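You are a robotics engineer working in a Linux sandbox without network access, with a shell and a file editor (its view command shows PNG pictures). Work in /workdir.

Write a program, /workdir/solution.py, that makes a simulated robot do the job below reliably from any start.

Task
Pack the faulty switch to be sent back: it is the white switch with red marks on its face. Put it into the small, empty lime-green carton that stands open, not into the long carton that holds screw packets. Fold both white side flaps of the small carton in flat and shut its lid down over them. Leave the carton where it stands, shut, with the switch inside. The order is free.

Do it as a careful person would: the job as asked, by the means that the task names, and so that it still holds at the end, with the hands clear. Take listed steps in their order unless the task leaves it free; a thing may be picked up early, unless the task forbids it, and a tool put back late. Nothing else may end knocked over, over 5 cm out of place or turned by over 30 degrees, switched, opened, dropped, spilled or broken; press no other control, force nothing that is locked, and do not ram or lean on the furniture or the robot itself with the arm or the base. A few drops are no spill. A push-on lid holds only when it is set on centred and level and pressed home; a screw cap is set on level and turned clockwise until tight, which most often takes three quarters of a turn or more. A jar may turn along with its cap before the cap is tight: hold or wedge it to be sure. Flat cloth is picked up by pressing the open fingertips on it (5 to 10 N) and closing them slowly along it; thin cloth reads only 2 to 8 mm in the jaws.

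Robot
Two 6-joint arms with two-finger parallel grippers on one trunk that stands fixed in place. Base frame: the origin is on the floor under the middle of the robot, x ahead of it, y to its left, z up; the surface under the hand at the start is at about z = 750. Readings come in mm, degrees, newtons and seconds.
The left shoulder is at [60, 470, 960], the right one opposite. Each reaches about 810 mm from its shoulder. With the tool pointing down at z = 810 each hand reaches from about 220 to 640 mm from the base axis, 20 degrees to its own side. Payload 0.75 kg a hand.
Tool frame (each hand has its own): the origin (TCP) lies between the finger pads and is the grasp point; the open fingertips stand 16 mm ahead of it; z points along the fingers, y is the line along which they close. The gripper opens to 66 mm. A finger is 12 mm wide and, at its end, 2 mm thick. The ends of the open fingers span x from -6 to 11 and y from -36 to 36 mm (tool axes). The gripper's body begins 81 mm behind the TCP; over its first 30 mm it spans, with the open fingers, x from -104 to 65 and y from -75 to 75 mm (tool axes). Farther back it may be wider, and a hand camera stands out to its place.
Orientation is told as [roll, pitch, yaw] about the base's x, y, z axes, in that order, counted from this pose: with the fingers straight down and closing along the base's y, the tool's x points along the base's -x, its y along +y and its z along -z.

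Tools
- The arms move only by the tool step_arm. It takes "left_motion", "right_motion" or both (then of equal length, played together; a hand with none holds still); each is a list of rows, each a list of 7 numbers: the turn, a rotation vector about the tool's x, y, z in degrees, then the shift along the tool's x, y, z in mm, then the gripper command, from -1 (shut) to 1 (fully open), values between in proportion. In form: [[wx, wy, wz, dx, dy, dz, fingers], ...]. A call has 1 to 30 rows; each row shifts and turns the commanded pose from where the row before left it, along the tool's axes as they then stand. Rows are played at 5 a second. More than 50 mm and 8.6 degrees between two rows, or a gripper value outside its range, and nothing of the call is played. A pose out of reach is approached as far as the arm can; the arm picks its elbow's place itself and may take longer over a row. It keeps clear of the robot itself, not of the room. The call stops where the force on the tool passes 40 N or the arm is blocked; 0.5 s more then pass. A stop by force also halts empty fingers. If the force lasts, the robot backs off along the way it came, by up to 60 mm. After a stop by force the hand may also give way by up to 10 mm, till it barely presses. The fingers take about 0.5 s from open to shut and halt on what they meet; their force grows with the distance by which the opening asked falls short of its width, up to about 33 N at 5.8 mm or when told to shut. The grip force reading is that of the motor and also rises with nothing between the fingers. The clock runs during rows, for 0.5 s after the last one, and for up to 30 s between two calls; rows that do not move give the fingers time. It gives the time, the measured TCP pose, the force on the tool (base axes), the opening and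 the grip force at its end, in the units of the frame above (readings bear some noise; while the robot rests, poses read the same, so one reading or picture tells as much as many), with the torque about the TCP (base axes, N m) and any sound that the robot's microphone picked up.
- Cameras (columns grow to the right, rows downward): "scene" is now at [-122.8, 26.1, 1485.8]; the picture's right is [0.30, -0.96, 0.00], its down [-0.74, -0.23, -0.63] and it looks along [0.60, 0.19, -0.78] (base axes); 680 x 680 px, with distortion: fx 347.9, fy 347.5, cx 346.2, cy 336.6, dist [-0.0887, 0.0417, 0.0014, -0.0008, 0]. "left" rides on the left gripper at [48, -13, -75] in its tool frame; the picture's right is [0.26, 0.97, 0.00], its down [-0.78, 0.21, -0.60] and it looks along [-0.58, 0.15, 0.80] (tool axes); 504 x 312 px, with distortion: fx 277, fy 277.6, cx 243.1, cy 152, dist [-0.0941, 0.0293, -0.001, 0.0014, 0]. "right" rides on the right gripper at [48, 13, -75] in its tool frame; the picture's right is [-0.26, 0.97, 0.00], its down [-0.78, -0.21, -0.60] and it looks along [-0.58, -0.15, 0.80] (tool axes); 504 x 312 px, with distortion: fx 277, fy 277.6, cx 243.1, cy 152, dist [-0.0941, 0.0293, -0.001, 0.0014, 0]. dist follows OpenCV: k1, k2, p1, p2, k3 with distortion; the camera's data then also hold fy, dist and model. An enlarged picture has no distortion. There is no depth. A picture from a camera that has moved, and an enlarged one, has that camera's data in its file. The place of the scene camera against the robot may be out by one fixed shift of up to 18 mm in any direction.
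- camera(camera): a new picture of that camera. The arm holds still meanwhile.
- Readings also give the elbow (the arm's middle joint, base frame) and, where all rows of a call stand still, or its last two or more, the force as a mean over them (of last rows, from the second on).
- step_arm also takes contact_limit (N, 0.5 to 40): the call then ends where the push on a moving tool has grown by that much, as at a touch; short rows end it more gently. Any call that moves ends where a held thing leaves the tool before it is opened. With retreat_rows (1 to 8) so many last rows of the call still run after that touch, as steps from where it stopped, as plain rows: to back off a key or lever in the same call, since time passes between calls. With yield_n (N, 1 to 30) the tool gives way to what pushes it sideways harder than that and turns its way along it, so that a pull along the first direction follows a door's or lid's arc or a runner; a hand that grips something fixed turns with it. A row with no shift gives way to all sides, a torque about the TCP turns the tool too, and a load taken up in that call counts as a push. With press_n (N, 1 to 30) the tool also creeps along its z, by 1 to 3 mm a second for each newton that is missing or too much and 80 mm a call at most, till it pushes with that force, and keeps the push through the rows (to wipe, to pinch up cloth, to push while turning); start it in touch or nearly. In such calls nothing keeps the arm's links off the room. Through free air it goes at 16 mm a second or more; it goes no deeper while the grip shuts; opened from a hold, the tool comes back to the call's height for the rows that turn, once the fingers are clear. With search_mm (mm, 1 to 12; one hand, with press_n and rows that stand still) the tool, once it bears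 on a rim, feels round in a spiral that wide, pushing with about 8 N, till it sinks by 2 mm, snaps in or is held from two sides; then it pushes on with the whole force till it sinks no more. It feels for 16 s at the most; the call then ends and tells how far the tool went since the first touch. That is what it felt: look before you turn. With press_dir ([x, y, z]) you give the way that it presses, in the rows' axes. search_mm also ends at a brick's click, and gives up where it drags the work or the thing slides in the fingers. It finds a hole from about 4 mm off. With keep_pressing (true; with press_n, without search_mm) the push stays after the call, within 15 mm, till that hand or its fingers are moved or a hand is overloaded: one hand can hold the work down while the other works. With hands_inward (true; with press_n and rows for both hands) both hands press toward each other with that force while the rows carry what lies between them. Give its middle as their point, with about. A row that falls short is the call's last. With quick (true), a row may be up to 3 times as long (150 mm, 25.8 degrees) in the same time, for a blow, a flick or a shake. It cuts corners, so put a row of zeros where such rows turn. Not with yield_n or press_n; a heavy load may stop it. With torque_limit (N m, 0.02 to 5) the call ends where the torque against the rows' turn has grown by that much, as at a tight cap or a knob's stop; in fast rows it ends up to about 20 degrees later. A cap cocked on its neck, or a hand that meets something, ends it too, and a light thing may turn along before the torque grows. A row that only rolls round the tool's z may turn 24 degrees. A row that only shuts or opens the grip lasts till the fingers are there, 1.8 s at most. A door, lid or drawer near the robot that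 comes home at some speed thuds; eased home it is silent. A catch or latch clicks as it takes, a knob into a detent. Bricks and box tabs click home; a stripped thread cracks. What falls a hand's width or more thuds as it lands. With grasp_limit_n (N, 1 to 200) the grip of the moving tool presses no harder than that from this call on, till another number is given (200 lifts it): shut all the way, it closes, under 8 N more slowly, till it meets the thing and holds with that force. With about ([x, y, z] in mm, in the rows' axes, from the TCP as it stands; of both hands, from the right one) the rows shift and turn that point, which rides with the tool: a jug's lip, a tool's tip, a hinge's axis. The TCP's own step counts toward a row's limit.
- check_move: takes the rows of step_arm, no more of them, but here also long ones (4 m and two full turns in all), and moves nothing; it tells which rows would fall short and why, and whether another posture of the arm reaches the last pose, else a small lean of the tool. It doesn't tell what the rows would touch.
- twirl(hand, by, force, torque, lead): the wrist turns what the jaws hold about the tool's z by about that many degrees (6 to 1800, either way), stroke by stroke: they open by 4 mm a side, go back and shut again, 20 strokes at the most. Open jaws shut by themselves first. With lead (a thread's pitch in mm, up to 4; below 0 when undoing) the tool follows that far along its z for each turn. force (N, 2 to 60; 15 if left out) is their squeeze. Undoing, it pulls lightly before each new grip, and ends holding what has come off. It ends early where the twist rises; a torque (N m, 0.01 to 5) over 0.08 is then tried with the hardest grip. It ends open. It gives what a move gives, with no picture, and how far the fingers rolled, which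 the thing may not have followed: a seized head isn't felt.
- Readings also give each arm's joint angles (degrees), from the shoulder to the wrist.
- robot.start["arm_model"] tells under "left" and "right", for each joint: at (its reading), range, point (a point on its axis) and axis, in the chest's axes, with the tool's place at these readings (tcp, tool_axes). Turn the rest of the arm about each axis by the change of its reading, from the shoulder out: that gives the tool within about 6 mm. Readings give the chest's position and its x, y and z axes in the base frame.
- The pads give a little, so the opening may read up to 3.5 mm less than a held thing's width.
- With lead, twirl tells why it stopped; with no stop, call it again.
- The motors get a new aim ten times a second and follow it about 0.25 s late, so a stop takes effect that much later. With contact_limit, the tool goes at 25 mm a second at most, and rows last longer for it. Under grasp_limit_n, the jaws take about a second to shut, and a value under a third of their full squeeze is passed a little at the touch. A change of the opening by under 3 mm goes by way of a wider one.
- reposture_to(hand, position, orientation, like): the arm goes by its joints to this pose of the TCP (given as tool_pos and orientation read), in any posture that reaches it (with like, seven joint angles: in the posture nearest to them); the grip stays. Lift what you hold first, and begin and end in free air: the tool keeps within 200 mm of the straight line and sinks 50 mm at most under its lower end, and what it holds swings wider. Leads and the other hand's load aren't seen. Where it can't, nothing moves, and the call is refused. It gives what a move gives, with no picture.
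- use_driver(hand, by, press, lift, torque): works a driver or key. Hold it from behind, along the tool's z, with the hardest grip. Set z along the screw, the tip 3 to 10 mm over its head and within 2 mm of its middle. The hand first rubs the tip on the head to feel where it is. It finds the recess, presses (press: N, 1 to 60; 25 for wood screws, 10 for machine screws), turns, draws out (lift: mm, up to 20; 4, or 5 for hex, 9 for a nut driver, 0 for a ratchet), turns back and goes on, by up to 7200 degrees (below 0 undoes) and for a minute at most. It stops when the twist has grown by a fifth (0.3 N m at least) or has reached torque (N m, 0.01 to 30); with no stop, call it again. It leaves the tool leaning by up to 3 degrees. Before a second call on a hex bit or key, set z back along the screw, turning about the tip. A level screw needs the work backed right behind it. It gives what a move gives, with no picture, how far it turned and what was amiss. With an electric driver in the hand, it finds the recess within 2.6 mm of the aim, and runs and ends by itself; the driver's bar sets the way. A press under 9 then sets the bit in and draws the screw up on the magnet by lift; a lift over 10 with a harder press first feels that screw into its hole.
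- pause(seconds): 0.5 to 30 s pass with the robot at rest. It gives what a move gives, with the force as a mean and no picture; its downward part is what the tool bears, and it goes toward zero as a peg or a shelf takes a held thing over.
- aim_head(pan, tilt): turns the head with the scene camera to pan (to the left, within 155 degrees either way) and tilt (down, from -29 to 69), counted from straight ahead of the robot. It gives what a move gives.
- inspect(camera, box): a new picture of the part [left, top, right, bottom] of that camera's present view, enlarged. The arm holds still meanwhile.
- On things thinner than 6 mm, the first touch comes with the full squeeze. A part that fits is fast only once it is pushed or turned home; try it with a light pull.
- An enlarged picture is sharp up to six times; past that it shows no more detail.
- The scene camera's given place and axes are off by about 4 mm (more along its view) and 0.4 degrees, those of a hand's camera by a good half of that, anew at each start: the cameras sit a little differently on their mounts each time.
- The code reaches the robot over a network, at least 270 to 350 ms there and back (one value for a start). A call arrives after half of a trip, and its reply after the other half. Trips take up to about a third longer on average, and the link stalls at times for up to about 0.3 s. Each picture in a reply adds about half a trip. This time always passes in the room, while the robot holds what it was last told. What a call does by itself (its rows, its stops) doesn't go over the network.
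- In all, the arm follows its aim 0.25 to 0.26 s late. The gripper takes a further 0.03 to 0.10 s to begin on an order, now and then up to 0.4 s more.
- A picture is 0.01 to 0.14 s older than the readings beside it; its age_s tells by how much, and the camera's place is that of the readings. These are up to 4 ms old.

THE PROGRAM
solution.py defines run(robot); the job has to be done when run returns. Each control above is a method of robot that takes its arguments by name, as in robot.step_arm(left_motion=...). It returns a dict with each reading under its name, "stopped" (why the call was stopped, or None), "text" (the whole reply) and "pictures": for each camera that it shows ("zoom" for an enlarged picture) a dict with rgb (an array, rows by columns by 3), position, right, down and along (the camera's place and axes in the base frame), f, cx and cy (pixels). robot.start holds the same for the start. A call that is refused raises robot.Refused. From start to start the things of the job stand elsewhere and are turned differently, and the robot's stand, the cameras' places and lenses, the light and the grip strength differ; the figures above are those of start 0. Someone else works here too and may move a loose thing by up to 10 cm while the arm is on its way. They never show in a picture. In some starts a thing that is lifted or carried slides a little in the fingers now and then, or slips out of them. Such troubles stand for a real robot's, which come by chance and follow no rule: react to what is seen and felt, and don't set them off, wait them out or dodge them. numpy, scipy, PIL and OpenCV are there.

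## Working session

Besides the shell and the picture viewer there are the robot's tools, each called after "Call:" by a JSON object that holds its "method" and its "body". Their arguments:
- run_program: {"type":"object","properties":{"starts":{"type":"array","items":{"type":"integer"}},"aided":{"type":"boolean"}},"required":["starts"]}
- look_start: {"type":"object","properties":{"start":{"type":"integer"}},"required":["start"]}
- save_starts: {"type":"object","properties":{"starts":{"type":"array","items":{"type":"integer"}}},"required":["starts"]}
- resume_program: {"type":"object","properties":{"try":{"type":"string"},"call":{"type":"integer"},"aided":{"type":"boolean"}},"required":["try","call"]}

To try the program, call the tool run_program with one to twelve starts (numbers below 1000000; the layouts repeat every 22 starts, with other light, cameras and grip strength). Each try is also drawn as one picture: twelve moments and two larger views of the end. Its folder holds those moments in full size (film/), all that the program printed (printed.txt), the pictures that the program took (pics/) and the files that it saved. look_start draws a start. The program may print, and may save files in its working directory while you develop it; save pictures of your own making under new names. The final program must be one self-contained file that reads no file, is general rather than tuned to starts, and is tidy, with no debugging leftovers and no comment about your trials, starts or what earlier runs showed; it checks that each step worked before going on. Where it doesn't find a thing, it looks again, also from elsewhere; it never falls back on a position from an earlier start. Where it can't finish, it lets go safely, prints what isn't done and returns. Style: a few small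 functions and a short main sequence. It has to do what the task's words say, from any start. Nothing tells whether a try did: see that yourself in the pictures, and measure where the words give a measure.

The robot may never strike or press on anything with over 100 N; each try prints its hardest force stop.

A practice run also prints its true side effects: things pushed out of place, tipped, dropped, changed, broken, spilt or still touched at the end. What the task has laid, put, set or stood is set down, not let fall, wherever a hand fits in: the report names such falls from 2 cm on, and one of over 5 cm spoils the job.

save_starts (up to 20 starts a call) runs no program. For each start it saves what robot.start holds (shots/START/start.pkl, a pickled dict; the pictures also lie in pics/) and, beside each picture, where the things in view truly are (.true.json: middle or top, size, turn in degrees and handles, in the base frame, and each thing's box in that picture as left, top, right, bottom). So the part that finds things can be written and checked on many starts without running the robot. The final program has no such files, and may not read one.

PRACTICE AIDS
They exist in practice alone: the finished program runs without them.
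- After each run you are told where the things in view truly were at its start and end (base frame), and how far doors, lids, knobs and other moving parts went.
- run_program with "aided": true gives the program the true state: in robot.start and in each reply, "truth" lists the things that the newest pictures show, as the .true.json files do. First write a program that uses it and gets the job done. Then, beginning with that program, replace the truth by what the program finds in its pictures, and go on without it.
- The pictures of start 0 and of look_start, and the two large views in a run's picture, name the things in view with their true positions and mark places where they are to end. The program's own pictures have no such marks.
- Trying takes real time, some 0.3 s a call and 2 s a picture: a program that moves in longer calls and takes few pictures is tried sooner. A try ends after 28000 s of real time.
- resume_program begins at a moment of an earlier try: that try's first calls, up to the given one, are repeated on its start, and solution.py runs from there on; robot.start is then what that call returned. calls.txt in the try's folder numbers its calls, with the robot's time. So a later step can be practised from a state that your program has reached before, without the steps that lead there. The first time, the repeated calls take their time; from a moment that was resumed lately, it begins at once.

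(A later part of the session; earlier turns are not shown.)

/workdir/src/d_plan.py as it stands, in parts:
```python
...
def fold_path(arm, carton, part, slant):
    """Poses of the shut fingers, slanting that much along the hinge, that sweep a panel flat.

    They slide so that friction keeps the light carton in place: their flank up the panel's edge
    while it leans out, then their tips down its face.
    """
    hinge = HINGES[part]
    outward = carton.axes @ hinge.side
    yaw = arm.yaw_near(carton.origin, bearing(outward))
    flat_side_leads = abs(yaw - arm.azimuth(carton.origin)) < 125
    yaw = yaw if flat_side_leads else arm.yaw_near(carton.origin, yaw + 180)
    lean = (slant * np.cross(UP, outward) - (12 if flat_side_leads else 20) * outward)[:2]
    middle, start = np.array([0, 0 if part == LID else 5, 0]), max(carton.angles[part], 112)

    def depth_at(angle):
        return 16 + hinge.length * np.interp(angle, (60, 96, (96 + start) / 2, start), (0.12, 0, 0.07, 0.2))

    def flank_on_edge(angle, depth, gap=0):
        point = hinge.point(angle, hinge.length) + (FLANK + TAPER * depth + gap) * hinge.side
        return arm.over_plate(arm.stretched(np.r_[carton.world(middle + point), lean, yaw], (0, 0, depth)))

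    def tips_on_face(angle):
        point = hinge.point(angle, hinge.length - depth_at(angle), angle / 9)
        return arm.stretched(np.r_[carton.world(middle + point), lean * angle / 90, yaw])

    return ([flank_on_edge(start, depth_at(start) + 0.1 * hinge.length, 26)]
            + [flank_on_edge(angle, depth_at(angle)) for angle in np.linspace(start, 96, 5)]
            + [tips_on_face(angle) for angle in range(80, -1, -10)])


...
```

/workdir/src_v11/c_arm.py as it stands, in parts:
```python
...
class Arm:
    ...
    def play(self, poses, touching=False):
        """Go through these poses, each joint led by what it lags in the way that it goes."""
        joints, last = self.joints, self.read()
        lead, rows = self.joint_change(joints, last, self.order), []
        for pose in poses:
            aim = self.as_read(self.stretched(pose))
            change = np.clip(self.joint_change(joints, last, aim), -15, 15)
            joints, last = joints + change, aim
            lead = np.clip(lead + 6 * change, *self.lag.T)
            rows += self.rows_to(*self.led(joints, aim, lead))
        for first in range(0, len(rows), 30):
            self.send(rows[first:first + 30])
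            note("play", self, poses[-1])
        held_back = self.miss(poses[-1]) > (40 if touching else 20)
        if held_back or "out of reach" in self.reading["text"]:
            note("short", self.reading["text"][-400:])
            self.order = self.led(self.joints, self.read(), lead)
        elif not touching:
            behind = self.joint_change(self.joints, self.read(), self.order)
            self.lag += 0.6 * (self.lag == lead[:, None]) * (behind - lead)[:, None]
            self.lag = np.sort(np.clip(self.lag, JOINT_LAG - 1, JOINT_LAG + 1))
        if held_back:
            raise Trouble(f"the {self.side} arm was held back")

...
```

```bash
cd /workdir && sed -i 's/depth_at(start) + 0.1 \* hinge.length, 26)/depth_at(start) + 0.1 * hinge.length, 24)/' src/d_plan.py && sed -i 's/> (40 if touching else 20)/> (40 if touching else 25)/' src/c_arm.py && ./final.sh && diff solution.py final_v11.py; cp solution.py final_v12.py; rm -rf src_v12; cp -r src src_v12
python3 - <<'E'
import random,glob
used={int(f.split('start')[1]) for f in glob.glob('/workdir/runs/*_start*')}
r=random.Random(20261224)
res=list(range(22)); r.shuffle(res)
out=[]
for k in res:
    while True:
        s=r.randrange(1000,45000)*22+k
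        if s not in used and s<1000000: break
    out.append(s)
print(out[:11]); print(out[11:])
E
```

```text
1176 solution.py
670c670
<         held_back = self.miss(poses[-1]) > (40 if touching else 25)
---
>         held_back = self.miss(poses[-1]) > (40 if touching else 20)
946c946
<     return ([flank_on_edge(start, depth_at(start) + 0.1 * hinge.length, 24)]
---
>     return ([flank_on_edge(start, depth_at(start) + 0.1 * hinge.length, 16)]
[942897, 886803, 814026, 356832, 216244, 652439, 485409, 203069, 972574, 209612, 685038]
[923005, 773025, 897993, 74703, 216974, 479116, 796364, 86080, 377645, 256224, 880949]
```

Call:
{"method": "run_program", "body": {"starts": [942897,886803,814026,356832,216244,652439,485409,203069,972574,209612,685038]}}

```text
start 942897: the program ran to its end; ended at 299 s after 137 calls; force stops 1, the hardest at 55 N; side effects: none; picture: runs/046_start942897/film.png
truly, at the start (base frame, mm): red-crossed returned switch middle [297.0, -282.0, 758.0], turned -72.0 degrees; small lime carton middle [307.0, -93.0, 782.0], turned 70.0 degrees; small lime carton left flap middle [260.0, -204.0, 838.0], turned to 130.0 degrees (shut 0.0, open 175.0); small lime carton right flap middle [341.0, 22.0, 838.0], turned to 130.0 degrees (shut 0.0, open 175.0); small lime carton lid middle [207.0, -57.0, 870.0], turned to 130.2 degrees (shut 0.0, open 170.0); green card scrap middle [460.0, -66.0, 753.0], its own corners [[431.0, -50.0, 753.0], [466.0, -99.0, 753.0], [489.0, -82.0, 752.0], [454.0, -34.0, 754.0]], 100% lying open; clear wrapper middle [504.0, 116.0, 755.0], its own corners [[445.0, 136.0, 753.0], [515.0, 54.0, 753.0], [564.0, 100.0, 755.0], [496.0, 178.0, 757.0]], 98% lying open; blue bottle cap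 middle [260.0, 260.0, 758.0], turned -90.0 degrees; piano switch rocker middle [297.0, -282.0, 769.0], turned to 0.0 degrees (shut 0.0, open 10.0); clear wrapper middle [548.0, 11.0, 755.0], its own corners [[502.0, -14.0, 752.0], [576.0, -32.0, 764.0], [595.0, 32.0, 752.0], [517.0, 55.0, 754.0]], 95% lying open; clear wrapper middle [484.0, -175.0, 754.0], its own corners [[513.0, -232.0, 752.0], [530.0, -133.0, 752.0], [460.0, -117.0, 755.0], [435.0, -214.0, 752.0]], 98% lying open; clear wrapper middle [499.0, 214.0, 756.0], its own corners [[441.0, 188.0, 756.0], [547.0, 173.0, 753.0], [557.0, 239.0, 760.0], [452.0, 257.0, 753.0]], 100% lying open; piano switch rocker middle [609.0, -66.0, 771.0], turned to 0.0 degrees (shut 0.0, open 10.0); wrapped piano switch middle [609.0, -66.0, 761.0], turned -35.0 degrees; clear switch sleeve middle [625.0, -77.0, 761.0], its own corners [[564.0, -61.0, 762.0], [662.0, -129.0, 757.0], [686.0, -95.0, 757.0], [589.0, -26.0, 762.0]], 85% lying open; clear wrapper middle [622.0, 118.0, 756.0], its own corners [[610.0, 60.0, 766.0], [684.0, 118.0, 759.0], [632.0, 177.0, 753.0], [562.0, 120.0, 752.0]], 100% lying open
truly, at the end (base frame, mm): small lime carton middle [307.0, -94.0, 782.0], turned 70.0 degrees; small lime carton left flap middle [278.0, -154.0, 813.0], turned to -0.0 degrees (shut 0.0, open 175.0); small lime carton right flap middle [324.0, -29.0, 813.0], turned to -0.0 degrees (shut 0.0, open 175.0); small lime carton lid middle [314.0, -97.0, 815.0], turned to -0.0 degrees (shut 0.0, open 170.0); blanking plate middle [468.0, -565.0, 782.0], turned -97.0 degrees; blanking plate middle [404.0, -576.0, 768.0], turned 180.0 degrees; blanking plate middle [453.0, -573.0, 766.0], turned 37.0 degrees; blanking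 plate middle [455.0, -600.0, 765.0], turned -180.0 degrees; blanking plate middle [492.0, -561.0, 764.0], turned -97.0 degrees; green bottle cap middle [441.0, -638.0, 762.0], turned -90.0 degrees; spare phone middle [264.0, -618.0, 755.0], turned -82.0 degrees; blanking plate middle [526.0, -589.0, 774.0], turned 152.0 degrees; socket insert middle [521.0, -578.0, 760.0], turned 7.0 degrees; fennel sachet middle [454.0, -639.0, 754.0], its own corners [[414.0, -604.0, 754.0], [414.0, -674.0, 754.0], [495.0, -674.0, 754.0], [495.0, -604.0, 754.0]], 100% lying open; torn-open carton middle [562.0, 500.0, 753.0], its own corners [[431.0, 404.0, 754.0], [686.0, 396.0, 757.0], [693.0, 595.0, 752.0], [438.0, 604.0, 754.0]], 100% lying open; torn-open carton middle [570.0, 530.0, 756.0], its own corners [[442.0, 629.0, 760.0], [504.0, 383.0, 763.0], [698.0, 431.0, 765.0], [636.0, 677.0, 759.0]], 100% lying open
truly, parts that move: small lime carton left flap turns from 0 (shut) to 175 (open) degrees: 130 at the start, -0 to 130.1 on the way, -0 at the end; small lime carton right flap turns from 0 (shut) to 175 (open) degrees: 130 at the start, -0 to 130.2 on the way, -0 at the end; small lime carton lid turns from 0 (shut) to 170 (open) degrees: 130.2 at the start, -0 to 130.8 on the way, -0 at the end; piano switch rocker turns from 0 (shut) to 10 (open) degrees: 0 at the start, 0 to 0 on the way, 0 at the end; piano switch rocker turns from 0 (shut) to 10 (open) degrees: 0 at the start, 0 to 0 on the way, 0 at the end; piano switch rocker turns from 0 (shut) to 10 (open) degrees: 0 at the start, 0 to 0 on the way, 0 at the end; red tester power switch turns from -7 (shut) to 7 (open) degrees: -7 at the start, -7 to -7 on the way, -7 at the end; piano switch rocker turns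 from 0 (shut) to 10 (open) degrees: 0 at the start, 0 to 0 on the way, 0 at the end
Done: the switch is in the carton, with the flaps folded in and the lid shut.

start 886803: the program ran to its end; ended at 256 s after 123 calls; force stops 0; side effects: none; picture: runs/046_start886803/film.png
truly, at the start (base frame, mm): red-crossed returned switch middle [306.0, -291.0, 758.0], turned 66.0 degrees; small lime carton middle [320.0, -58.0, 782.0], turned 107.0 degrees; small lime carton left flap middle [349.0, -175.0, 838.0], turned to 130.0 degrees (shut 0.0, open 175.0); small lime carton right flap middle [278.0, 54.0, 838.0], turned to 130.0 degrees (shut 0.0, open 175.0); small lime carton lid middle [218.0, -90.0, 870.0], turned to 130.2 degrees (shut 0.0, open 170.0); green card scrap middle [460.0, -66.0, 753.0], its own corners [[431.0, -50.0, 753.0], [466.0, -99.0, 753.0], [489.0, -82.0, 752.0], [454.0, -34.0, 754.0]], 100% lying open; blue bottle cap middle [295.0, 209.0, 758.0], turned -90.0 degrees; clear wrapper middle [504.0, 116.0, 755.0], its own corners [[445.0, 136.0, 753.0], [515.0, 54.0, 753.0], [564.0, 100.0, 755.0], [496.0, 178.0, 757.0]], 98% lying open; clear wrapper middle [548.0, 11.0, 755.0], its own corners [[502.0, -14.0, 752.0], [576.0, -32.0, 764.0], [595.0, 32.0, 752.0], [517.0, 55.0, 754.0]], 95% lying open; clear wrapper middle [499.0, 214.0, 756.0], its own corners [[441.0, 188.0, 756.0], [547.0, 173.0, 753.0], [557.0, 239.0, 760.0], [452.0, 257.0, 753.0]], 100% lying open; clear wrapper middle [484.0, -175.0, 754.0], its own corners [[513.0, -232.0, 752.0], [530.0, -133.0, 752.0], [460.0, -117.0, 755.0], [435.0, -214.0, 752.0]], 98% lying open; piano switch rocker middle [306.0, -291.0, 769.0], turned to 0.0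 degrees (shut 0.0, open 10.0); piano switch rocker middle [609.0, -66.0, 771.0], turned to 0.0 degrees (shut 0.0, open 10.0); wrapped piano switch middle [609.0, -66.0, 761.0], turned -35.0 degrees; clear wrapper middle [622.0, 118.0, 756.0], its own corners [[610.0, 60.0, 766.0], [684.0, 118.0, 759.0], [632.0, 177.0, 753.0], [562.0, 120.0, 752.0]], 100% lying open; clear switch sleeve middle [625.0, -77.0, 761.0], its own corners [[564.0, -61.0, 762.0], [662.0, -129.0, 757.0], [686.0, -95.0, 757.0], [589.0, -26.0, 762.0]], 85% lying open
truly, at the end (base frame, mm): red-crossed returned switch middle [322.0, -57.0, 760.0], turned -163.0 degrees; small lime carton middle [324.0, -63.0, 782.0], turned 107.0 degrees; small lime carton left flap middle [337.0, -129.0, 813.0], turned to 0.0 degrees (shut 0.0, open 175.0); small lime carton right flap middle [298.0, -2.0, 813.0], turned to 0.0 degrees (shut 0.0, open 175.0); small lime carton lid middle [331.0, -61.0, 815.0], turned to -0.0 degrees (shut 0.0, open 170.0); blanking plate middle [404.0, -576.0, 768.0], turned 180.0 degrees; blanking plate middle [468.0, -565.0, 782.0], turned -97.0 degrees; blanking plate middle [453.0, -573.0, 766.0], turned 37.0 degrees; blanking plate middle [455.0, -600.0, 765.0], turned -180.0 degrees; blanking plate middle [492.0, -561.0, 764.0], turned -97.0 degrees; spare phone middle [264.0, -618.0, 755.0], turned -82.0 degrees; green bottle cap middle [441.0, -638.0, 762.0], turned -90.0 degrees; blanking plate middle [526.0, -589.0, 774.0], turned 152.0 degrees; socket insert middle [521.0, -578.0, 760.0], turned 7.0 degrees; fennel sachet middle [454.0, -639.0, 754.0], its own corners [[414.0, -604.0, 754.0], [414.0, -674.0, 754.0], [495.0, -674.0, 754.0], [495.0, -604.0, 754.0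]], 100% lying open; torn-open carton middle [562.0, 500.0, 753.0], its own corners [[431.0, 404.0, 754.0], [686.0, 396.0, 757.0], [693.0, 595.0, 752.0], [438.0, 604.0, 754.0]], 100% lying open
truly, parts that move: small lime carton left flap turns from 0 (shut) to 175 (open) degrees: 130 at the start, -0 to 130.1 on the way, 0 at the end; small lime carton right flap turns from 0 (shut) to 175 (open) degrees: 130 at the start, -0 to 130.2 on the way, 0 at the end; small lime carton lid turns from 0 (shut) to 170 (open) degrees: 130.2 at the start, -0 to 130.8 on the way, -0 at the end; piano switch rocker turns from 0 (shut) to 10 (open) degrees: 0 at the start, 0 to 0 on the way, 0 at the end; piano switch rocker turns from 0 (shut) to 10 (open) degrees: 0 at the start, 0 to 0 on the way, 0 at the end; piano switch rocker turns from 0 (shut) to 10 (open) degrees: 0 at the start, 0 to 0 on the way, 0 at the end; red tester power switch turns from -7 (shut) to 7 (open) degrees: -7 at the start, -7 to -7 on the way, -7 at the end; piano switch rocker turns from 0 (shut) to 10 (open) degrees: 0 at the start, 0 to 0 on the way, 0 at the end
Done: the switch is in the carton, with the flaps folded in and the lid shut.

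start 814026: the program ran to its end; ended at 269 s after 131 calls; force stops 0; side effects: none; picture: runs/046_start814026/film.png
truly, at the start (base frame, mm): red-crossed returned switch middle [357.0, -210.0, 758.0], turned 174.0 degrees; small lime carton middle [389.0, -19.0, 782.0], turned -35.0 degrees; small lime carton left flap middle [295.0, 55.0, 838.0], turned to 130.0 degrees (shut 0.0, open 175.0); small lime carton right flap middle [491.0, -82.0, 838.0], turned to 130.0 degrees (shut 0.0, open 175.0); small lime carton lid middle [450.0, 68.0, 870.0], turned to 130.2 degrees (shut 0.0, open 170.0); piano switch rocker middle [357.0, -210.0, 769.0], turned to 0.0 degrees (shut 0.0, open 10.0); blue bottle cap middle [395.0, 238.0, 758.0], turned -90.0 degrees; clear wrapper middle [584.0, -125.0, 754.0], its own corners [[613.0, -182.0, 752.0], [630.0, -83.0, 752.0], [560.0, -67.0, 755.0], [535.0, -163.0, 752.0]], 98% lying open; green card scrap middle [560.0, -16.0, 753.0], its own corners [[531.0, 0.0, 753.0], [566.0, -48.0, 753.0], [589.0, -32.0, 752.0], [554.0, 16.0, 754.0]], 100% lying open
truly, at the end (base frame, mm): red-crossed returned switch middle [380.0, -22.0, 760.0], turned -124.0 degrees; small lime carton middle [388.0, -22.0, 782.0], turned -35.0 degrees; small lime carton left flap middle [337.0, 22.0, 813.0], turned to -0.0 degrees (shut 0.0, open 175.0); small lime carton right flap middle [446.0, -54.0, 813.0], turned to -0.0 degrees (shut 0.0, open 175.0); small lime carton lid middle [384.0, -28.0, 816.0], turned to 1.1 degrees (shut 0.0, open 170.0); spare phone middle [364.0, -568.0, 755.0], turned -82.0 degrees; blanking plate middle [504.0, -526.0, 768.0], turned 180.0 degrees; blanking plate middle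 [568.0, -515.0, 782.0], turned -97.0 degrees; earbud case lid middle [449.0, -668.0, 774.0], turned to -0.0 degrees (shut 0.0, open 100.0); blanking plate middle [553.0, -523.0, 766.0], turned 37.0 degrees; blanking plate middle [556.0, -550.0, 765.0], turned -180.0 degrees; earbud case middle [449.0, -666.0, 760.0], turned -42.0 degrees; green bottle cap middle [541.0, -588.0, 762.0], turned -90.0 degrees; blanking plate middle [592.0, -511.0, 764.0], turned -96.0 degrees; fennel sachet middle [555.0, -589.0, 754.0], its own corners [[514.0, -554.0, 754.0], [514.0, -624.0, 754.0], [595.0, -624.0, 754.0], [595.0, -554.0, 754.0]], 100% lying open; blue bottle cap middle [395.0, 238.0, 758.0], turned -90.0 degrees
truly, parts that move: small lime carton left flap turns from 0 (shut) to 175 (open) degrees: 130 at the start, -0 to 130.1 on the way, -0 at the end; small lime carton right flap turns from 0 (shut) to 175 (open) degrees: 130 at the start, -0 to 130.2 on the way, -0 at the end; small lime carton lid turns from 0 (shut) to 170 (open) degrees: 130.2 at the start, 1.1 to 130.8 on the way, 1.1 at the end; piano switch rocker turns from 0 (shut) to 10 (open) degrees: 0 at the start, 0 to 0 on the way, 0 at the end; earbud case lid turns from 0 (shut) to 100 (open) degrees: -0 at the start, -0 to -0 on the way, -0 at the end; piano switch rocker turns from 0 (shut) to 10 (open) degrees: 0 at the start, 0 to 0 on the way, 0 at the end; piano switch rocker turns from 0 (shut) to 10 (open) degrees: 0 at the start, 0 to 0 on the way, 0 at the end; piano switch rocker turns from 0 (shut) to 10 (open) degrees: 0 at the start, 0 to 0 on the way, 0 at the end
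Done: the switch is in the carton, with the flaps folded in and the lid shut.

start 356832: the program ran to its end; ended at 340 s after 172 calls; force stops 0; side effects: none; picture: runs/046_start356832/film.png
truly, at the start (base frame, mm): red-crossed returned switch middle [447.0, -154.0, 758.0], turned -169.0 degrees; small lime carton middle [355.0, 253.0, 782.0], turned -39.0 degrees; small lime carton left flap middle [266.0, 334.0, 838.0], turned to 130.0 degrees (shut 0.0, open 175.0); small lime carton right flap middle [452.0, 183.0, 838.0], turned to 130.0 degrees (shut 0.0, open 175.0); small lime carton lid middle [422.0, 336.0, 870.0], turned to 130.2 degrees (shut 0.0, open 170.0); piano switch rocker middle [447.0, -154.0, 769.0], turned to 0.0 degrees (shut 0.0, open 10.0); blue bottle cap middle [345.0, 431.0, 758.0], turned -90.0 degrees; green card scrap middle [510.0, -16.0, 753.0], its own corners [[481.0, 0.0, 753.0], [516.0, -48.0, 753.0], [539.0, -32.0, 752.0], [504.0, 16.0, 754.0]], 100% lying open; clear wrapper middle [534.0, -125.0, 754.0], its own corners [[563.0, -182.0, 752.0], [580.0, -83.0, 752.0], [510.0, -67.0, 755.0], [485.0, -163.0, 752.0]], 98% lying open; clear wrapper middle [554.0, 167.0, 755.0], its own corners [[495.0, 186.0, 753.0], [565.0, 104.0, 753.0], [614.0, 150.0, 755.0], [546.0, 228.0, 757.0]], 98% lying open; clear wrapper middle [598.0, 61.0, 755.0], its own corners [[552.0, 36.0, 752.0], [626.0, 18.0, 764.0], [645.0, 82.0, 752.0], [567.0, 105.0, 754.0]], 95% lying open
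truly, at the end (base frame, mm): red-crossed returned switch middle [349.0, 249.0, 760.0], turned -129.0 degrees; small lime carton middle [354.0, 250.0, 782.0], turned -39.0 degrees; small lime carton left flap middle [307.0, 298.0, 813.0], turned to 0.0 degrees (shut 0.0, open 175.0); small lime carton right flap middle [410.0, 214.0, 813.0], turned to 0.0 degrees (shut 0.0, open 175.0); small lime carton lid middle [350.0, 245.0, 815.0], turned to -0.0 degrees (shut 0.0, open 170.0); blue bottle cap middle [345.0, 431.0, 758.0], turned -90.0 degrees; blanking plate middle [454.0, -526.0, 768.0], turned 180.0 degrees; spare phone middle [314.0, -568.0, 755.0], turned -82.0 degrees; blanking plate middle [518.0, -515.0, 782.0], turned -97.0 degrees; blanking plate middle [503.0, -523.0, 766.0], turned 37.0 degrees; blanking plate middle [506.0, -550.0, 765.0], turned -180.0 degrees; earbud case lid middle [399.0, -668.0, 774.0], turned to -0.0 degrees (shut 0.0, open 100.0); green bottle cap middle [491.0, -588.0, 762.0], turned -90.0 degrees; earbud case middle [399.0, -666.0, 760.0], turned -42.0 degrees; blanking plate middle [542.0, -511.0, 764.0], turned -96.0 degrees; fennel sachet middle [505.0, -589.0, 754.0], its own corners [[464.0, -554.0, 754.0], [464.0, -624.0, 754.0], [545.0, -624.0, 754.0], [545.0, -554.0, 754.0]], 100% lying open
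truly, parts that move: small lime carton left flap turns from 0 (shut) to 175 (open) degrees: 130 at the start, -0 to 130.1 on the way, 0 at the end; small lime carton right flap turns from 0 (shut) to 175 (open) degrees: 130 at the start, -0 to 130.2 on the way, 0 at the end; small lime carton lid turns from 0 (shut) to 170 (open) degrees: 130.2 at the start, -0 to 130.9 on the way, -0 at the end; piano switch rocker turns from 0 (shut) to 10 (open) degrees: 0 at the start, 0 to 0 on the way, 0 at the end; red tester power switch turns from -7 (shut) to 7 (open) degrees: -7 at the start, -7 to -7 on the way, -7 at the end; earbud case lid turns from 0 (shut) to 100 (open) degrees: -0 at the start, -0 to -0 on the way, -0 at the end; piano switch rocker turns from 0 (shut) to 10 (open) degrees: 0 at the start, 0 to 0 on the way, 0 at the end; piano switch rocker turns from 0 (shut) to 10 (open) degrees: 0 at the start, 0 to 0 on the way, 0 at the end
Done: the switch is in the carton, with the flaps folded in and the lid shut.

start 216244: the program ran to its end; ended at 298 s after 137 calls; force stops 0; side effects: none; picture: runs/046_start216244/film.png
truly, at the start (base frame, mm): red-crossed returned switch middle [420.0, -26.0, 758.0], turned 83.0 degrees; small lime carton middle [284.0, 105.0, 782.0], turned -101.0 degrees; small lime carton left flap middle [313.0, 222.0, 838.0], turned to 130.0 degrees (shut 0.0, open 175.0); small lime carton right flap middle [268.0, -14.0, 838.0], turned to 130.0 degrees (shut 0.0, open 175.0); small lime carton lid middle [389.0, 85.0, 870.0], turned to 130.2 degrees (shut 0.0, open 170.0); piano switch rocker middle [420.0, -26.0, 769.0], turned to 0.0 degrees (shut 0.0, open 10.0); blue bottle cap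 middle [345.0, 411.0, 758.0], turned -90.0 degrees; green card scrap middle [510.0, -16.0, 753.0], its own corners [[481.0, 0.0, 753.0], [516.0, -49.0, 753.0], [539.0, -32.0, 752.0], [504.0, 16.0, 754.0]], 100% lying open; clear wrapper middle [534.0, -125.0, 754.0], its own corners [[563.0, -182.0, 752.0], [580.0, -83.0, 752.0], [510.0, -67.0, 755.0], [485.0, -164.0, 752.0]], 98% lying open; clear wrapper middle [549.0, 264.0, 756.0], its own corners [[491.0, 238.0, 756.0], [597.0, 223.0, 753.0], [607.0, 289.0, 760.0], [502.0, 307.0, 753.0]], 100% lying open; clear wrapper middle [583.0, 360.0, 757.0], its own corners [[529.0, 375.0, 755.0], [583.0, 305.0, 755.0], [638.0, 345.0, 762.0], [585.0, 415.0, 758.0]], 100% lying open; small brown card middle [635.0, 350.0, 753.0], its own corners [[488.0, 246.0, 753.0], [788.0, 255.0, 752.0], [781.0, 455.0, 752.0], [482.0, 446.0, 752.0]], 100% lying open; clear wrapper middle [598.0, 61.0, 755.0], its own corners [[552.0, 36.0, 752.0], [626.0, 18.0, 764.0], [645.0, 82.0, 752.0], [567.0, 105.0, 754.0]], 95% lying open; clear wrapper middle [554.0, 166.0, 755.0], its own corners [[495.0, 186.0, 753.0], [565.0, 104.0, 753.0], [614.0, 150.0, 755.0], [546.0, 227.0, 757.0]], 98% lying open; piano switch rocker middle [659.0, -16.0, 771.0], turned to 0.0 degrees (shut 0.0, open 10.0); wrapped piano switch middle [659.0, -16.0, 761.0], turned -35.0 degrees
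truly, at the end (base frame, mm): small lime carton middle [276.0, 99.0, 782.0], turned -100.0 degrees; small lime carton left flap middle [294.0, 163.0, 813.0], turned to 0.0 degrees (shut 0.0, open 175.0); small lime carton right flap middle [271.0, 32.0, 813.0], turned to 0.0 degrees (shut 0.0, open 175.0); small lime carton lid middle [269.0, 100.0, 815.0], turned to -0.0 degrees (shut 0.0, open 170.0); blue bottle cap middle [345.0, 411.0, 758.0], turned -90.0 degrees; blanking plate middle [454.0, -526.0, 768.0], turned 180.0 degrees; spare phone middle [314.0, -568.0, 755.0], turned -82.0 degrees; blanking plate middle [518.0, -515.0, 782.0], turned -97.0 degrees; blanking plate middle [503.0, -523.0, 766.0], turned 37.0 degrees; blanking plate middle [505.0, -550.0, 765.0], turned -180.0 degrees; earbud case lid middle [399.0, -668.0, 774.0], turned to -0.0 degrees (shut 0.0, open 100.0); green bottle cap middle [491.0, -588.0, 762.0], turned -90.0 degrees; blanking plate middle [542.0, -511.0, 764.0], turned -97.0 degrees; earbud case middle [399.0, -667.0, 760.0], turned -42.0 degrees; fennel sachet middle [504.0, -589.0, 754.0], its own corners [[464.0, -554.0, 754.0], [464.0, -624.0, 754.0], [545.0, -624.0, 754.0], [545.0, -554.0, 754.0]], 100% lying open; blanking plate middle [576.0, -539.0, 774.0], turned 152.0 degrees
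truly, parts that move: small lime carton left flap turns from 0 (shut) to 175 (open) degrees: 130 at the start, -0 to 130.1 on the way, 0 at the end; small lime carton right flap turns from 0 (shut) to 175 (open) degrees: 130 at the start, -0 to 130.2 on the way, 0 at the end; small lime carton lid turns from 0 (shut) to 170 (open) degrees: 130.2 at the start, -0 to 130.8 on the way, -0 at the end; piano switch rocker turns from 0 (shut) to 10 (open) degrees: 0 at the start, 0 to 0 on the way, 0 at the end; piano switch rocker turns from 0 (shut) to 10 (open) degrees: 0 at the start, 0 to 0 on the way, 0 at the end; earbud case lid turns from 0 (shut) to 100 (open) degrees: -0 at the start, -0 to -0 on the way, -0 at the end; piano switch rocker turns from 0 (shut) to 10 (open) degrees: 0 at the start, 0 to 0 on the way, 0 at the end; piano switch rocker turns from 0 (shut) to 10 (open) degrees: 0 at the start, 0 to 0 on the way, 0 at the end
Done: the switch is in the carton, with the flaps folded in and the lid shut.

start 652439: the program ran to its end; ended at 295 s after 143 calls; force stops 0; side effects: none; picture: runs/046_start652439/film.png
truly, at the start (base frame, mm): red-crossed returned switch middle [401.0, -210.0, 758.0], turned -37.0 degrees; small lime carton middle [331.0, -34.0, 782.0], turned 32.0 degrees; small lime carton left flap middle [225.0, -91.0, 838.0], turned to 130.0 degrees (shut 0.0, open 175.0); small lime carton right flap middle [429.0, 35.0, 838.0], turned to 130.0 degrees (shut 0.0, open 175.0); small lime carton lid middle [275.0, 57.0, 870.0], turned to 130.2 degrees (shut 0.0, open 170.0); piano switch rocker middle [401.0, -210.0, 769.0], turned to 0.0 degrees (shut 0.0, open 10.0); blue bottle cap middle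 [345.0, 177.0, 758.0], turned -90.0 degrees; green card scrap middle [510.0, 34.0, 753.0], its own corners [[481.0, 50.0, 753.0], [516.0, 2.0, 753.0], [539.0, 18.0, 752.0], [504.0, 66.0, 754.0]], 100% lying open; clear wrapper middle [534.0, -75.0, 754.0], its own corners [[563.0, -132.0, 752.0], [580.0, -33.0, 752.0], [510.0, -17.0, 755.0], [485.0, -113.0, 752.0]], 98% lying open; clear wrapper middle [554.0, 217.0, 755.0], its own corners [[495.0, 236.0, 753.0], [565.0, 154.0, 753.0], [614.0, 200.0, 755.0], [546.0, 278.0, 757.0]], 98% lying open; wrapped screw packet middle [616.0, -226.0, 757.0], its own corners [[634.0, -241.0, 757.0], [625.0, -204.0, 756.0], [597.0, -211.0, 757.0], [607.0, -248.0, 757.0]], 100% lying open; clear switch sleeve middle [624.0, -258.0, 761.0], its own corners [[660.0, -309.0, 762.0], [628.0, -194.0, 759.0], [589.0, -204.0, 759.0], [619.0, -320.0, 762.0]], 83% lying open; piano switch rocker middle [629.0, -277.0, 771.0], turned to 0.0 degrees (shut 0.0, open 10.0); clear wrapper middle [598.0, 111.0, 755.0], its own corners [[552.0, 86.0, 752.0], [626.0, 68.0, 764.0], [645.0, 132.0, 752.0], [567.0, 155.0, 754.0]], 95% lying open; wrapped piano switch middle [629.0, -277.0, 761.0], turned 105.0 degrees; wrapped screw packet middle [649.0, -145.0, 757.0], its own corners [[643.0, -122.0, 756.0], [628.0, -158.0, 756.0], [655.0, -169.0, 757.0], [668.0, -133.0, 757.0]], 100% lying open
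truly, at the end (base frame, mm): red-crossed returned switch middle [329.0, -45.0, 760.0], turned -57.0 degrees; small lime carton middle [331.0, -34.0, 782.0], turned 32.0 degrees; small lime carton left flap middle [271.0, -64.0, 813.0], turned to 0.0 degrees (shut 0.0, open 175.0); small lime carton right flap middle [384.0, 7.0, 813.0], turned to 0.0 degrees (shut 0.0, open 175.0); small lime carton lid middle [335.0, -40.0, 815.0], turned to -0.0 degrees (shut 0.0, open 170.0); spare phone middle [314.0, -518.0, 755.0], turned -82.0 degrees; blanking plate middle [454.0, -476.0, 768.0], turned 180.0 degrees; earbud case lid middle [399.0, -618.0, 774.0], turned to -0.0 degrees (shut 0.0, open 100.0); blanking plate middle [518.0, -465.0, 782.0], turned -97.0 degrees; blanking plate middle [503.0, -473.0, 766.0], turned 37.0 degrees; earbud case middle [399.0, -616.0, 760.0], turned -42.0 degrees; green bottle cap middle [491.0, -538.0, 762.0], turned -90.0 degrees; blanking plate middle [506.0, -500.0, 765.0], turned -180.0 degrees; fennel sachet middle [505.0, -539.0, 754.0], its own corners [[464.0, -504.0, 754.0], [464.0, -574.0, 754.0], [545.0, -574.0, 754.0], [545.0, -504.0, 754.0]], 100% lying open; blanking plate middle [542.0, -461.0, 764.0], turned -96.0 degrees; blanking plate middle [576.0, -489.0, 774.0], turned 152.0 degrees
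truly, parts that move: small lime carton left flap turns from 0 (shut) to 175 (open) degrees: 130 at the start, -0 to 130.1 on the way, 0 at the end; small lime carton right flap turns from 0 (shut) to 175 (open) degrees: 130 at the start, -0 to 130.2 on the way, 0 at the end; small lime carton lid turns from 0 (shut) to 170 (open) degrees: 130.2 at the start, -0 to 130.8 on the way, -0 at the end; piano switch rocker turns from 0 (shut) to 10 (open) degrees: 0 at the start, 0 to 0 on the way, 0 at the end; piano switch rocker turns from 0 (shut) to 10 (open) degrees: 0 at the start, 0 to 0 on the way, 0 at the end; earbud case lid turns from 0 (shut) to 100 (open) degrees: -0 at the start, -0 to -0 on the way, -0 at the end; piano switch rocker turns from 0 (shut) to 10 (open) degrees: 0 at the start, 0 to 0 on the way, 0 at the end; piano switch rocker turns from 0 (shut) to 10 (open) degrees: 0 at the start, 0 to 0 on the way, 0 at the end
Done: the switch is in the carton, with the flaps folded in and the lid shut.

start 485409: the program ran to its end; ended at 278 s after 135 calls; force stops 0; side effects: none; picture: runs/046_start485409/film.png
truly, at the start (base frame, mm): red-crossed returned switch middle [438.0, -184.0, 758.0], turned -64.0 degrees; small lime carton middle [375.0, 59.0, 782.0], turned -76.0 degrees; small lime carton left flap middle [353.0, 177.0, 838.0], turned to 130.0 degrees (shut 0.0, open 175.0); small lime carton right flap middle [410.0, -56.0, 838.0], turned to 130.0 degrees (shut 0.0, open 175.0); small lime carton lid middle [478.0, 84.0, 870.0], turned to 130.2 degrees (shut 0.0, open 170.0); piano switch rocker middle [438.0, -184.0, 769.0], turned to 0.0 degrees (shut 0.0, open 10.0); clear wrapper middle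 [534.0, -125.0, 754.0], its own corners [[563.0, -182.0, 752.0], [580.0, -83.0, 752.0], [510.0, -67.0, 755.0], [485.0, -163.0, 752.0]], 98% lying open; green card scrap middle [510.0, -16.0, 753.0], its own corners [[481.0, 0.0, 753.0], [516.0, -48.0, 753.0], [539.0, -32.0, 752.0], [504.0, 16.0, 754.0]], 100% lying open; blue bottle cap middle [345.0, 389.0, 758.0], turned -90.0 degrees; clear wrapper middle [549.0, 264.0, 756.0], its own corners [[491.0, 238.0, 756.0], [597.0, 223.0, 753.0], [607.0, 289.0, 760.0], [502.0, 307.0, 753.0]], 100% lying open; clear wrapper middle [554.0, 167.0, 755.0], its own corners [[495.0, 186.0, 753.0], [565.0, 104.0, 753.0], [614.0, 150.0, 755.0], [546.0, 228.0, 757.0]], 98% lying open; clear wrapper middle [583.0, 361.0, 757.0], its own corners [[528.0, 375.0, 755.0], [583.0, 305.0, 755.0], [638.0, 345.0, 762.0], [585.0, 415.0, 758.0]], 100% lying open; piano switch rocker middle [667.0, -146.0, 771.0], turned to 0.0 degrees (shut 0.0, open 10.0); wrapped screw packet middle [616.0, -276.0, 757.0], its own corners [[634.0, -291.0, 757.0], [625.0, -254.0, 756.0], [597.0, -261.0, 757.0], [607.0, -298.0, 757.0]], 100% lying open; wrapped screw packet middle [649.0, -195.0, 757.0], its own corners [[643.0, -172.0, 756.0], [628.0, -208.0, 756.0], [655.0, -219.0, 757.0], [668.0, -183.0, 757.0]], 100% lying open; clear switch sleeve middle [660.0, -164.0, 761.0], its own corners [[660.0, -102.0, 762.0], [620.0, -215.0, 759.0], [658.0, -229.0, 759.0], [700.0, -116.0, 762.0]], 84% lying open
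truly, at the end (base frame, mm): small lime carton middle [373.0, 59.0, 782.0], turned -75.0 degrees; small lime carton left flap middle [363.0, 125.0, 813.0], turned to 0.0 degrees (shut 0.0, open 175.0); small lime carton right flap middle [396.0, -3.0, 813.0], turned to 0.0 degrees (shut 0.0, open 175.0); small lime carton lid middle [366.0, 58.0, 815.0], turned to -0.0 degrees (shut 0.0, open 170.0); blue bottle cap middle [345.0, 389.0, 758.0], turned -90.0 degrees; blanking plate middle [454.0, -526.0, 768.0], turned 180.0 degrees; spare phone middle [314.0, -568.0, 755.0], turned -82.0 degrees; blanking plate middle [518.0, -515.0, 782.0], turned -97.0 degrees; blanking plate middle [503.0, -523.0, 766.0], turned 37.0 degrees; blanking plate middle [506.0, -550.0, 765.0], turned -180.0 degrees; earbud case lid middle [399.0, -668.0, 774.0], turned to -0.0 degrees (shut 0.0, open 100.0); green bottle cap middle [491.0, -588.0, 762.0], turned -90.0 degrees; blanking plate middle [542.0, -511.0, 764.0], turned -96.0 degrees; earbud case middle [399.0, -666.0, 760.0], turned -42.0 degrees; fennel sachet middle [505.0, -589.0, 754.0], its own corners [[464.0, -554.0, 754.0], [464.0, -624.0, 754.0], [545.0, -624.0, 754.0], [545.0, -554.0, 754.0]], 100% lying open; blanking plate middle [576.0, -539.0, 774.0], turned 152.0 degrees
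truly, parts that move: small lime carton left flap turns from 0 (shut) to 175 (open) degrees: 130 at the start, -0 to 130.1 on the way, 0 at the end; small lime carton right flap turns from 0 (shut) to 175 (open) degrees: 130 at the start, -0 to 130.3 on the way, 0 at the end; small lime carton lid turns from 0 (shut) to 170 (open) degrees: 130.2 at the start, -0 to 130.9 on the way, -0 at the end; piano switch rocker turns from 0 (shut) to 10 (open) degrees: 0 at the start, 0 to 0 on the way, 0 at the end; piano switch rocker turns from 0 (shut) to 10 (open) degrees: 0 at the start, 0 to 0 on the way, 0 at the end; earbud case lid turns from 0 (shut) to 100 (open) degrees: -0 at the start, -0 to -0 on the way, -0 at the end; piano switch rocker turns from 0 (shut) to 10 (open) degrees: 0 at the start, 0 to 0 on the way, 0 at the end; red tester power switch turns from -7 (shut) to 7 (open) degrees: -7 at the start, -7 to -7 on the way, -7 at the end
Done: the switch is in the carton, with the flaps folded in and the lid shut.

start 203069: the program ran to its end; ended at 281 s after 131 calls; force stops 0; side effects: none; picture: runs/046_start203069/film.png
truly, at the start (base frame, mm): red-crossed returned switch middle [383.0, 56.0, 758.0], turned 83.0 degrees; small lime carton middle [411.0, 244.0, 782.0], turned -165.0 degrees; small lime carton left flap middle [529.0, 268.0, 838.0], turned to 130.0 degrees (shut 0.0, open 175.0); small lime carton right flap middle [297.0, 206.0, 838.0], turned to 130.3 degrees (shut 0.0, open 175.0); small lime carton lid middle [438.0, 141.0, 870.0], turned to 130.1 degrees (shut 0.0, open 170.0); blanking plate middle [504.0, -526.0, 768.0], turned 180.0 degrees; spare phone middle [364.0, -568.0, 755.0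], turned -82.0 degrees; blanking plate middle [568.0, -515.0, 782.0], turned -97.0 degrees; blanking plate middle [553.0, -523.0, 766.0], turned 37.0 degrees; blanking plate middle [556.0, -550.0, 765.0], turned -180.0 degrees; green bottle cap middle [541.0, -588.0, 762.0], turned -90.0 degrees; earbud case lid middle [449.0, -668.0, 774.0], turned to -0.0 degrees (shut 0.0, open 100.0); blanking plate middle [592.0, -511.0, 764.0], turned -96.0 degrees; earbud case middle [449.0, -666.0, 760.0], turned -42.0 degrees; fennel sachet middle [555.0, -589.0, 754.0], its own corners [[514.0, -554.0, 754.0], [514.0, -624.0, 754.0], [595.0, -624.0, 754.0], [595.0, -554.0, 754.0]], 100% lying open; blanking plate middle [626.0, -539.0, 774.0], turned 152.0 degrees
truly, at the end (base frame, mm): red-crossed returned switch middle [407.0, 251.0, 760.0], turned -76.0 degrees; small lime carton middle [409.0, 246.0, 782.0], turned -165.0 degrees; small lime carton left flap middle [475.0, 256.0, 813.0], turned to 0.0 degrees (shut 0.0, open 175.0); small lime carton right flap middle [347.0, 222.0, 813.0], turned to 0.0 degrees (shut 0.0, open 175.0); small lime carton lid middle [408.0, 253.0, 815.0], turned to -0.0 degrees (shut 0.0, open 170.0); blue bottle cap middle [395.0, 454.0, 758.0], turned -90.0 degrees; spare phone middle [364.0, -568.0, 755.0], turned -82.0 degrees; blanking plate middle [504.0, -526.0, 768.0], turned 180.0 degrees; blanking plate middle [568.0, -515.0, 782.0], turned -97.0 degrees; earbud case lid middle [449.0, -668.0, 774.0], turned to -0.0 degrees (shut 0.0, open 100.0); blanking plate middle [553.0, -523.0, 766.0], turned 37.0 degrees; piano switch rocker middle [407.0, 251.0, 771.0], turned to 0.0 degrees (shut 0.0, open 10.0); blanking plate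 middle [556.0, -550.0, 765.0], turned -180.0 degrees; green bottle cap middle [541.0, -588.0, 762.0], turned -90.0 degrees; earbud case middle [449.0, -666.0, 760.0], turned -42.0 degrees; blanking plate middle [592.0, -511.0, 764.0], turned -96.0 degrees
truly, parts that move: small lime carton left flap turns from 0 (shut) to 175 (open) degrees: 130 at the start, -0 to 130.1 on the way, 0 at the end; small lime carton right flap turns from 0 (shut) to 175 (open) degrees: 130.3 at the start, -0 to 130.5 on the way, 0 at the end; small lime carton lid turns from 0 (shut) to 170 (open) degrees: 130.1 at the start, -0 to 130.7 on the way, -0 at the end; earbud case lid turns from 0 (shut) to 100 (open) degrees: -0 at the start, -0 to -0 on the way, -0 at the end; piano switch rocker turns from 0 (shut) to 10 (open) degrees: 0 at the start, 0 to 0 on the way, 0 at the end; red tester power switch turns from -7 (shut) to 7 (open) degrees: -7 at the start, -7 to -7 on the way, -7 at the end; piano switch rocker turns from 0 (shut) to 10 (open) degrees: 0 at the start, 0 to 0 on the way, 0 at the end; piano switch rocker turns from 0 (shut) to 10 (open) degrees: 0 at the start, 0 to 0 on the way, 0 at the end
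Done: the switch is in the carton, with the flaps folded in and the lid shut.

start 972574: the program ran to its end; ended at 270 s after 132 calls; force stops 0; side effects: none; picture: runs/046_start972574/film.png
truly, at the start (base frame, mm): red-crossed returned switch middle [377.0, -164.0, 758.0], turned 77.0 degrees; small lime carton middle [340.0, 50.0, 782.0], turned 112.0 degrees; small lime carton left flap middle [379.0, -64.0, 838.0], turned to 130.0 degrees (shut 0.0, open 175.0); small lime carton right flap middle [289.0, 159.0, 838.0], turned to 130.0 degrees (shut 0.0, open 175.0); small lime carton lid middle [241.0, 10.0, 870.0], turned to 130.2 degrees (shut 0.0, open 170.0); piano switch rocker middle [377.0, -164.0, 769.0], turned to 0.0 degrees (shut 0.0, open 10.0); blue bottle cap middle [395.0, 299.0, 758.0], turned -90.0 degrees
truly, at the end (base frame, mm): small lime carton middle [340.0, 50.0, 782.0], turned 112.0 degrees; small lime carton left flap middle [359.0, -14.0, 813.0], turned to 0.0 degrees (shut 0.0, open 175.0); small lime carton right flap middle [309.0, 109.0, 813.0], turned to 0.0 degrees (shut 0.0, open 175.0); small lime carton lid middle [347.0, 53.0, 815.0], turned to -0.0 degrees (shut 0.0, open 170.0); spare phone middle [364.0, -518.0, 755.0], turned -82.0 degrees; blanking plate middle [504.0, -476.0, 768.0], turned 180.0 degrees; earbud case lid middle [449.0, -618.0, 774.0], turned to -0.0 degrees (shut 0.0, open 100.0); blue bottle cap middle [395.0, 299.0, 758.0], turned -90.0 degrees; earbud case middle [449.0, -616.0, 760.0], turned -42.0 degrees; blanking plate middle [568.0, -465.0, 782.0], turned -97.0 degrees; blanking plate middle [553.0, -473.0, 766.0], turned 37.0 degrees; green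 bottle cap middle [541.0, -538.0, 762.0], turned -90.0 degrees; blanking plate middle [556.0, -500.0, 765.0], turned -180.0 degrees; fennel sachet middle [555.0, -539.0, 754.0], its own corners [[514.0, -504.0, 754.0], [514.0, -574.0, 754.0], [595.0, -574.0, 754.0], [595.0, -504.0, 754.0]], 100% lying open; blanking plate middle [592.0, -461.0, 764.0], turned -96.0 degrees; blanking plate middle [626.0, -489.0, 774.0], turned 152.0 degrees
truly, parts that move: small lime carton left flap turns from 0 (shut) to 175 (open) degrees: 130 at the start, -0 to 130.1 on the way, 0 at the end; small lime carton right flap turns from 0 (shut) to 175 (open) degrees: 130 at the start, -0 to 130.2 on the way, 0 at the end; small lime carton lid turns from 0 (shut) to 170 (open) degrees: 130.2 at the start, -0 to 130.8 on the way, -0 at the end; piano switch rocker turns from 0 (shut) to 10 (open) degrees: 0 at the start, 0 to 0 on the way, 0 at the end; earbud case lid turns from 0 (shut) to 100 (open) degrees: -0 at the start, -0 to -0 on the way, -0 at the end; piano switch rocker turns from 0 (shut) to 10 (open) degrees: 0 at the start, 0 to 0 on the way, 0 at the end; piano switch rocker turns from 0 (shut) to 10 (open) degrees: 0 at the start, 0 to 0 on the way, 0 at the end; piano switch rocker turns from 0 (shut) to 10 (open) degrees: -0 at the start, -0 to -0 on the way, -0 at the end
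Done: the switch is in the carton, with the flaps folded in and the lid shut.

start 209612: the program ran to its end; ended at 350 s after 156 calls; force stops 0; side effects: none; picture: runs/046_start209612/film.png
truly, at the start (base frame, mm): red-crossed returned switch middle [273.0, -228.0, 758.0], turned 103.0 degrees; small lime carton middle [338.0, 123.0, 782.0], turned 133.0 degrees; small lime carton left flap middle [414.0, 30.0, 838.0], turned to 130.0 degrees (shut 0.0, open 175.0); small lime carton right flap middle [252.0, 207.0, 838.0], turned to 130.0 degrees (shut 0.0, open 175.0); small lime carton lid middle [260.0, 51.0, 870.0], turned to 130.2 degrees (shut 0.0, open 170.0); green card scrap middle [510.0, -16.0, 753.0], its own corners [[481.0, 0.0, 753.0], [516.0, -49.0, 753.0], [539.0, -32.0, 752.0], [504.0, 16.0, 754.0]], 100% lying open; piano switch rocker middle [273.0, -228.0, 769.0], turned to 0.0 degrees (shut 0.0, open 10.0); clear wrapper middle [534.0, -125.0, 754.0], its own corners [[563.0, -182.0, 752.0], [580.0, -83.0, 752.0], [510.0, -67.0, 755.0], [485.0, -164.0, 752.0]], 98% lying open; blue bottle cap middle [298.0, 310.0, 758.0], turned -90.0 degrees; clear wrapper middle [598.0, 61.0, 755.0], its own corners [[552.0, 36.0, 752.0], [626.0, 18.0, 764.0], [645.0, 82.0, 752.0], [567.0, 105.0, 754.0]], 95% lying open; piano switch rocker middle [659.0, -16.0, 771.0], turned to 0.0 degrees (shut 0.0, open 10.0); clear wrapper middle [554.0, 166.0, 755.0], its own corners [[495.0, 186.0, 753.0], [565.0, 104.0, 753.0], [614.0, 150.0, 755.0], [546.0, 227.0, 757.0]], 98% lying open; wrapped piano switch middle [659.0, -16.0, 761.0], turned -35.0 degrees; piano switch rocker middle [667.0, -146.0, 771.0], turned to 0.0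 degrees (shut 0.0, open 10.0); clear switch sleeve middle [675.0, -27.0, 761.0], its own corners [[614.0, -11.0, 762.0], [712.0, -79.0, 757.0], [736.0, -45.0, 757.0], [639.0, 24.0, 762.0]], 85% lying open; wrapped piano switch middle [667.0, -146.0, 761.0], turned -110.0 degrees
truly, at the end (base frame, mm): red-crossed returned switch middle [339.0, 120.0, 760.0], turned 41.0 degrees; small lime carton middle [341.0, 122.0, 782.0], turned 132.0 degrees; small lime carton left flap middle [380.0, 68.0, 813.0], turned to 0.0 degrees (shut 0.0, open 175.0); small lime carton right flap middle [291.0, 167.0, 813.0], turned to 0.0 degrees (shut 0.0, open 175.0); small lime carton lid middle [346.0, 127.0, 815.0], turned to -0.0 degrees (shut 0.0, open 170.0); blanking plate middle [454.0, -526.0, 768.0], turned 180.0 degrees; spare phone middle [314.0, -568.0, 755.0], turned -82.0 degrees; blanking plate middle [518.0, -515.0, 782.0], turned -97.0 degrees; blanking plate middle [503.0, -523.0, 766.0], turned 37.0 degrees; blue bottle cap middle [298.0, 310.0, 758.0], turned -90.0 degrees; blanking plate middle [505.0, -550.0, 765.0], turned -180.0 degrees; green bottle cap middle [491.0, -588.0, 762.0], turned -90.0 degrees; earbud case lid middle [399.0, -668.0, 774.0], turned to -0.0 degrees (shut 0.0, open 100.0); blanking plate middle [542.0, -511.0, 764.0], turned -97.0 degrees; earbud case middle [399.0, -667.0, 760.0], turned -42.0 degrees; fennel sachet middle [504.0, -589.0, 754.0], its own corners [[464.0, -554.0, 754.0], [464.0, -624.0, 754.0], [545.0, -624.0, 754.0], [545.0, -554.0, 754.0]], 100% lying open
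truly, parts that move: small lime carton left flap turns from 0 (shut) to 175 (open) degrees: 130 at the start, -0 to 130.1 on the way, 0 at the end; small lime carton right flap turns from 0 (shut) to 175 (open) degrees: 130 at the start, -0 to 130.2 on the way, 0 at the end; small lime carton lid turns from 0 (shut) to 170 (open) degrees: 130.2 at the start, -0 to 131 on the way, -0 at the end; piano switch rocker turns from 0 (shut) to 10 (open) degrees: 0 at the start, 0 to 0 on the way, 0 at the end; piano switch rocker turns from 0 (shut) to 10 (open) degrees: 0 at the start, 0 to 0 on the way, 0 at the end; piano switch rocker turns from 0 (shut) to 10 (open) degrees: 0 at the start, 0 to 0 on the way, 0 at the end; earbud case lid turns from 0 (shut) to 100 (open) degrees: -0 at the start, -0 to -0 on the way, -0 at the end; piano switch rocker turns from 0 (shut) to 10 (open) degrees: 0 at the start, 0 to 0 on the way, 0 at the end
Done: the switch is in the carton, with the flaps folded in and the lid shut.

start 685038: the program ran to its end; ended at 265 s after 133 calls; force stops 0; side effects: none; picture: runs/046_start685038/film.png
truly, at the start (base frame, mm): red-crossed returned switch middle [254.0, -483.0, 758.0], turned -30.0 degrees; small lime carton middle [360.0, -111.0, 782.0], turned -75.0 degrees; small lime carton left flap middle [336.0, 7.0, 838.0], turned to 130.0 degrees (shut 0.0, open 175.0); small lime carton right flap middle [398.0, -225.0, 838.0], turned to 130.0 degrees (shut 0.0, open 175.0); small lime carton lid middle [463.0, -83.0, 870.0], turned to 130.2 degrees (shut 0.0, open 170.0); blue bottle cap middle [345.0, 111.0, 758.0], turned -90.0 degrees; piano switch rocker middle [254.0, -483.0, 769.0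], turned to 0.0 degrees (shut 0.0, open 10.0); clear wrapper middle [534.0, -175.0, 754.0], its own corners [[563.0, -232.0, 752.0], [580.0, -133.0, 752.0], [510.0, -117.0, 755.0], [485.0, -213.0, 752.0]], 98% lying open; piano switch rocker middle [629.0, -377.0, 771.0], turned to 0.0 degrees (shut 0.0, open 10.0); wrapped screw packet middle [616.0, -326.0, 757.0], its own corners [[634.0, -341.0, 757.0], [625.0, -304.0, 756.0], [597.0, -311.0, 757.0], [607.0, -348.0, 757.0]], 100% lying open; clear switch sleeve middle [624.0, -358.0, 761.0], its own corners [[660.0, -409.0, 762.0], [628.0, -294.0, 759.0], [589.0, -304.0, 759.0], [619.0, -420.0, 762.0]], 83% lying open; wrapped piano switch middle [629.0, -377.0, 761.0], turned 105.0 degrees; blanking plate middle [518.0, -565.0, 782.0], turned -97.0 degrees; blanking plate middle [454.0, -576.0, 768.0], turned 180.0 degrees; blanking plate middle [503.0, -573.0, 766.0], turned 37.0 degrees; wrapped screw packet middle [649.0, -245.0, 757.0], its own corners [[643.0, -222.0, 756.0], [628.0, -258.0, 756.0], [655.0, -269.0, 757.0], [668.0, -233.0, 757.0]], 100% lying open
truly, at the end (base frame, mm): red-crossed returned switch middle [350.0, -117.0, 760.0], turned -167.0 degrees; small lime carton middle [355.0, -115.0, 782.0], turned -76.0 degrees; small lime carton left flap middle [346.0, -48.0, 813.0], turned to -0.0 degrees (shut 0.0, open 175.0); small lime carton right flap middle [377.0, -178.0, 813.0], turned to -0.0 degrees (shut 0.0, open 175.0); small lime carton lid middle [348.0, -116.0, 815.0], turned to -0.0 degrees (shut 0.0, open 170.0); blanking plate middle [454.0, -576.0, 768.0], turned 180.0 degrees; spare phone middle [314.0, -618.0, 755.0], turned -82.0 degrees; blanking plate middle [518.0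, -565.0, 782.0], turned -97.0 degrees; blanking plate middle [503.0, -573.0, 766.0], turned 37.0 degrees; blanking plate middle [506.0, -600.0, 765.0], turned -180.0 degrees; blanking plate middle [542.0, -561.0, 764.0], turned -96.0 degrees; green bottle cap middle [491.0, -638.0, 762.0], turned -90.0 degrees; red tester power switch middle [290.0, 755.0, 807.0], turned to -7.0 degrees (shut -7.0, open 7.0); earbud case lid middle [399.0, -718.0, 774.0], turned to -0.0 degrees (shut 0.0, open 100.0); fennel sachet middle [505.0, -639.0, 754.0], its own corners [[464.0, -604.0, 754.0], [464.0, -674.0, 754.0], [545.0, -674.0, 754.0], [545.0, -604.0, 754.0]], 100% lying open; blanking plate middle [576.0, -589.0, 774.0], turned 152.0 degrees
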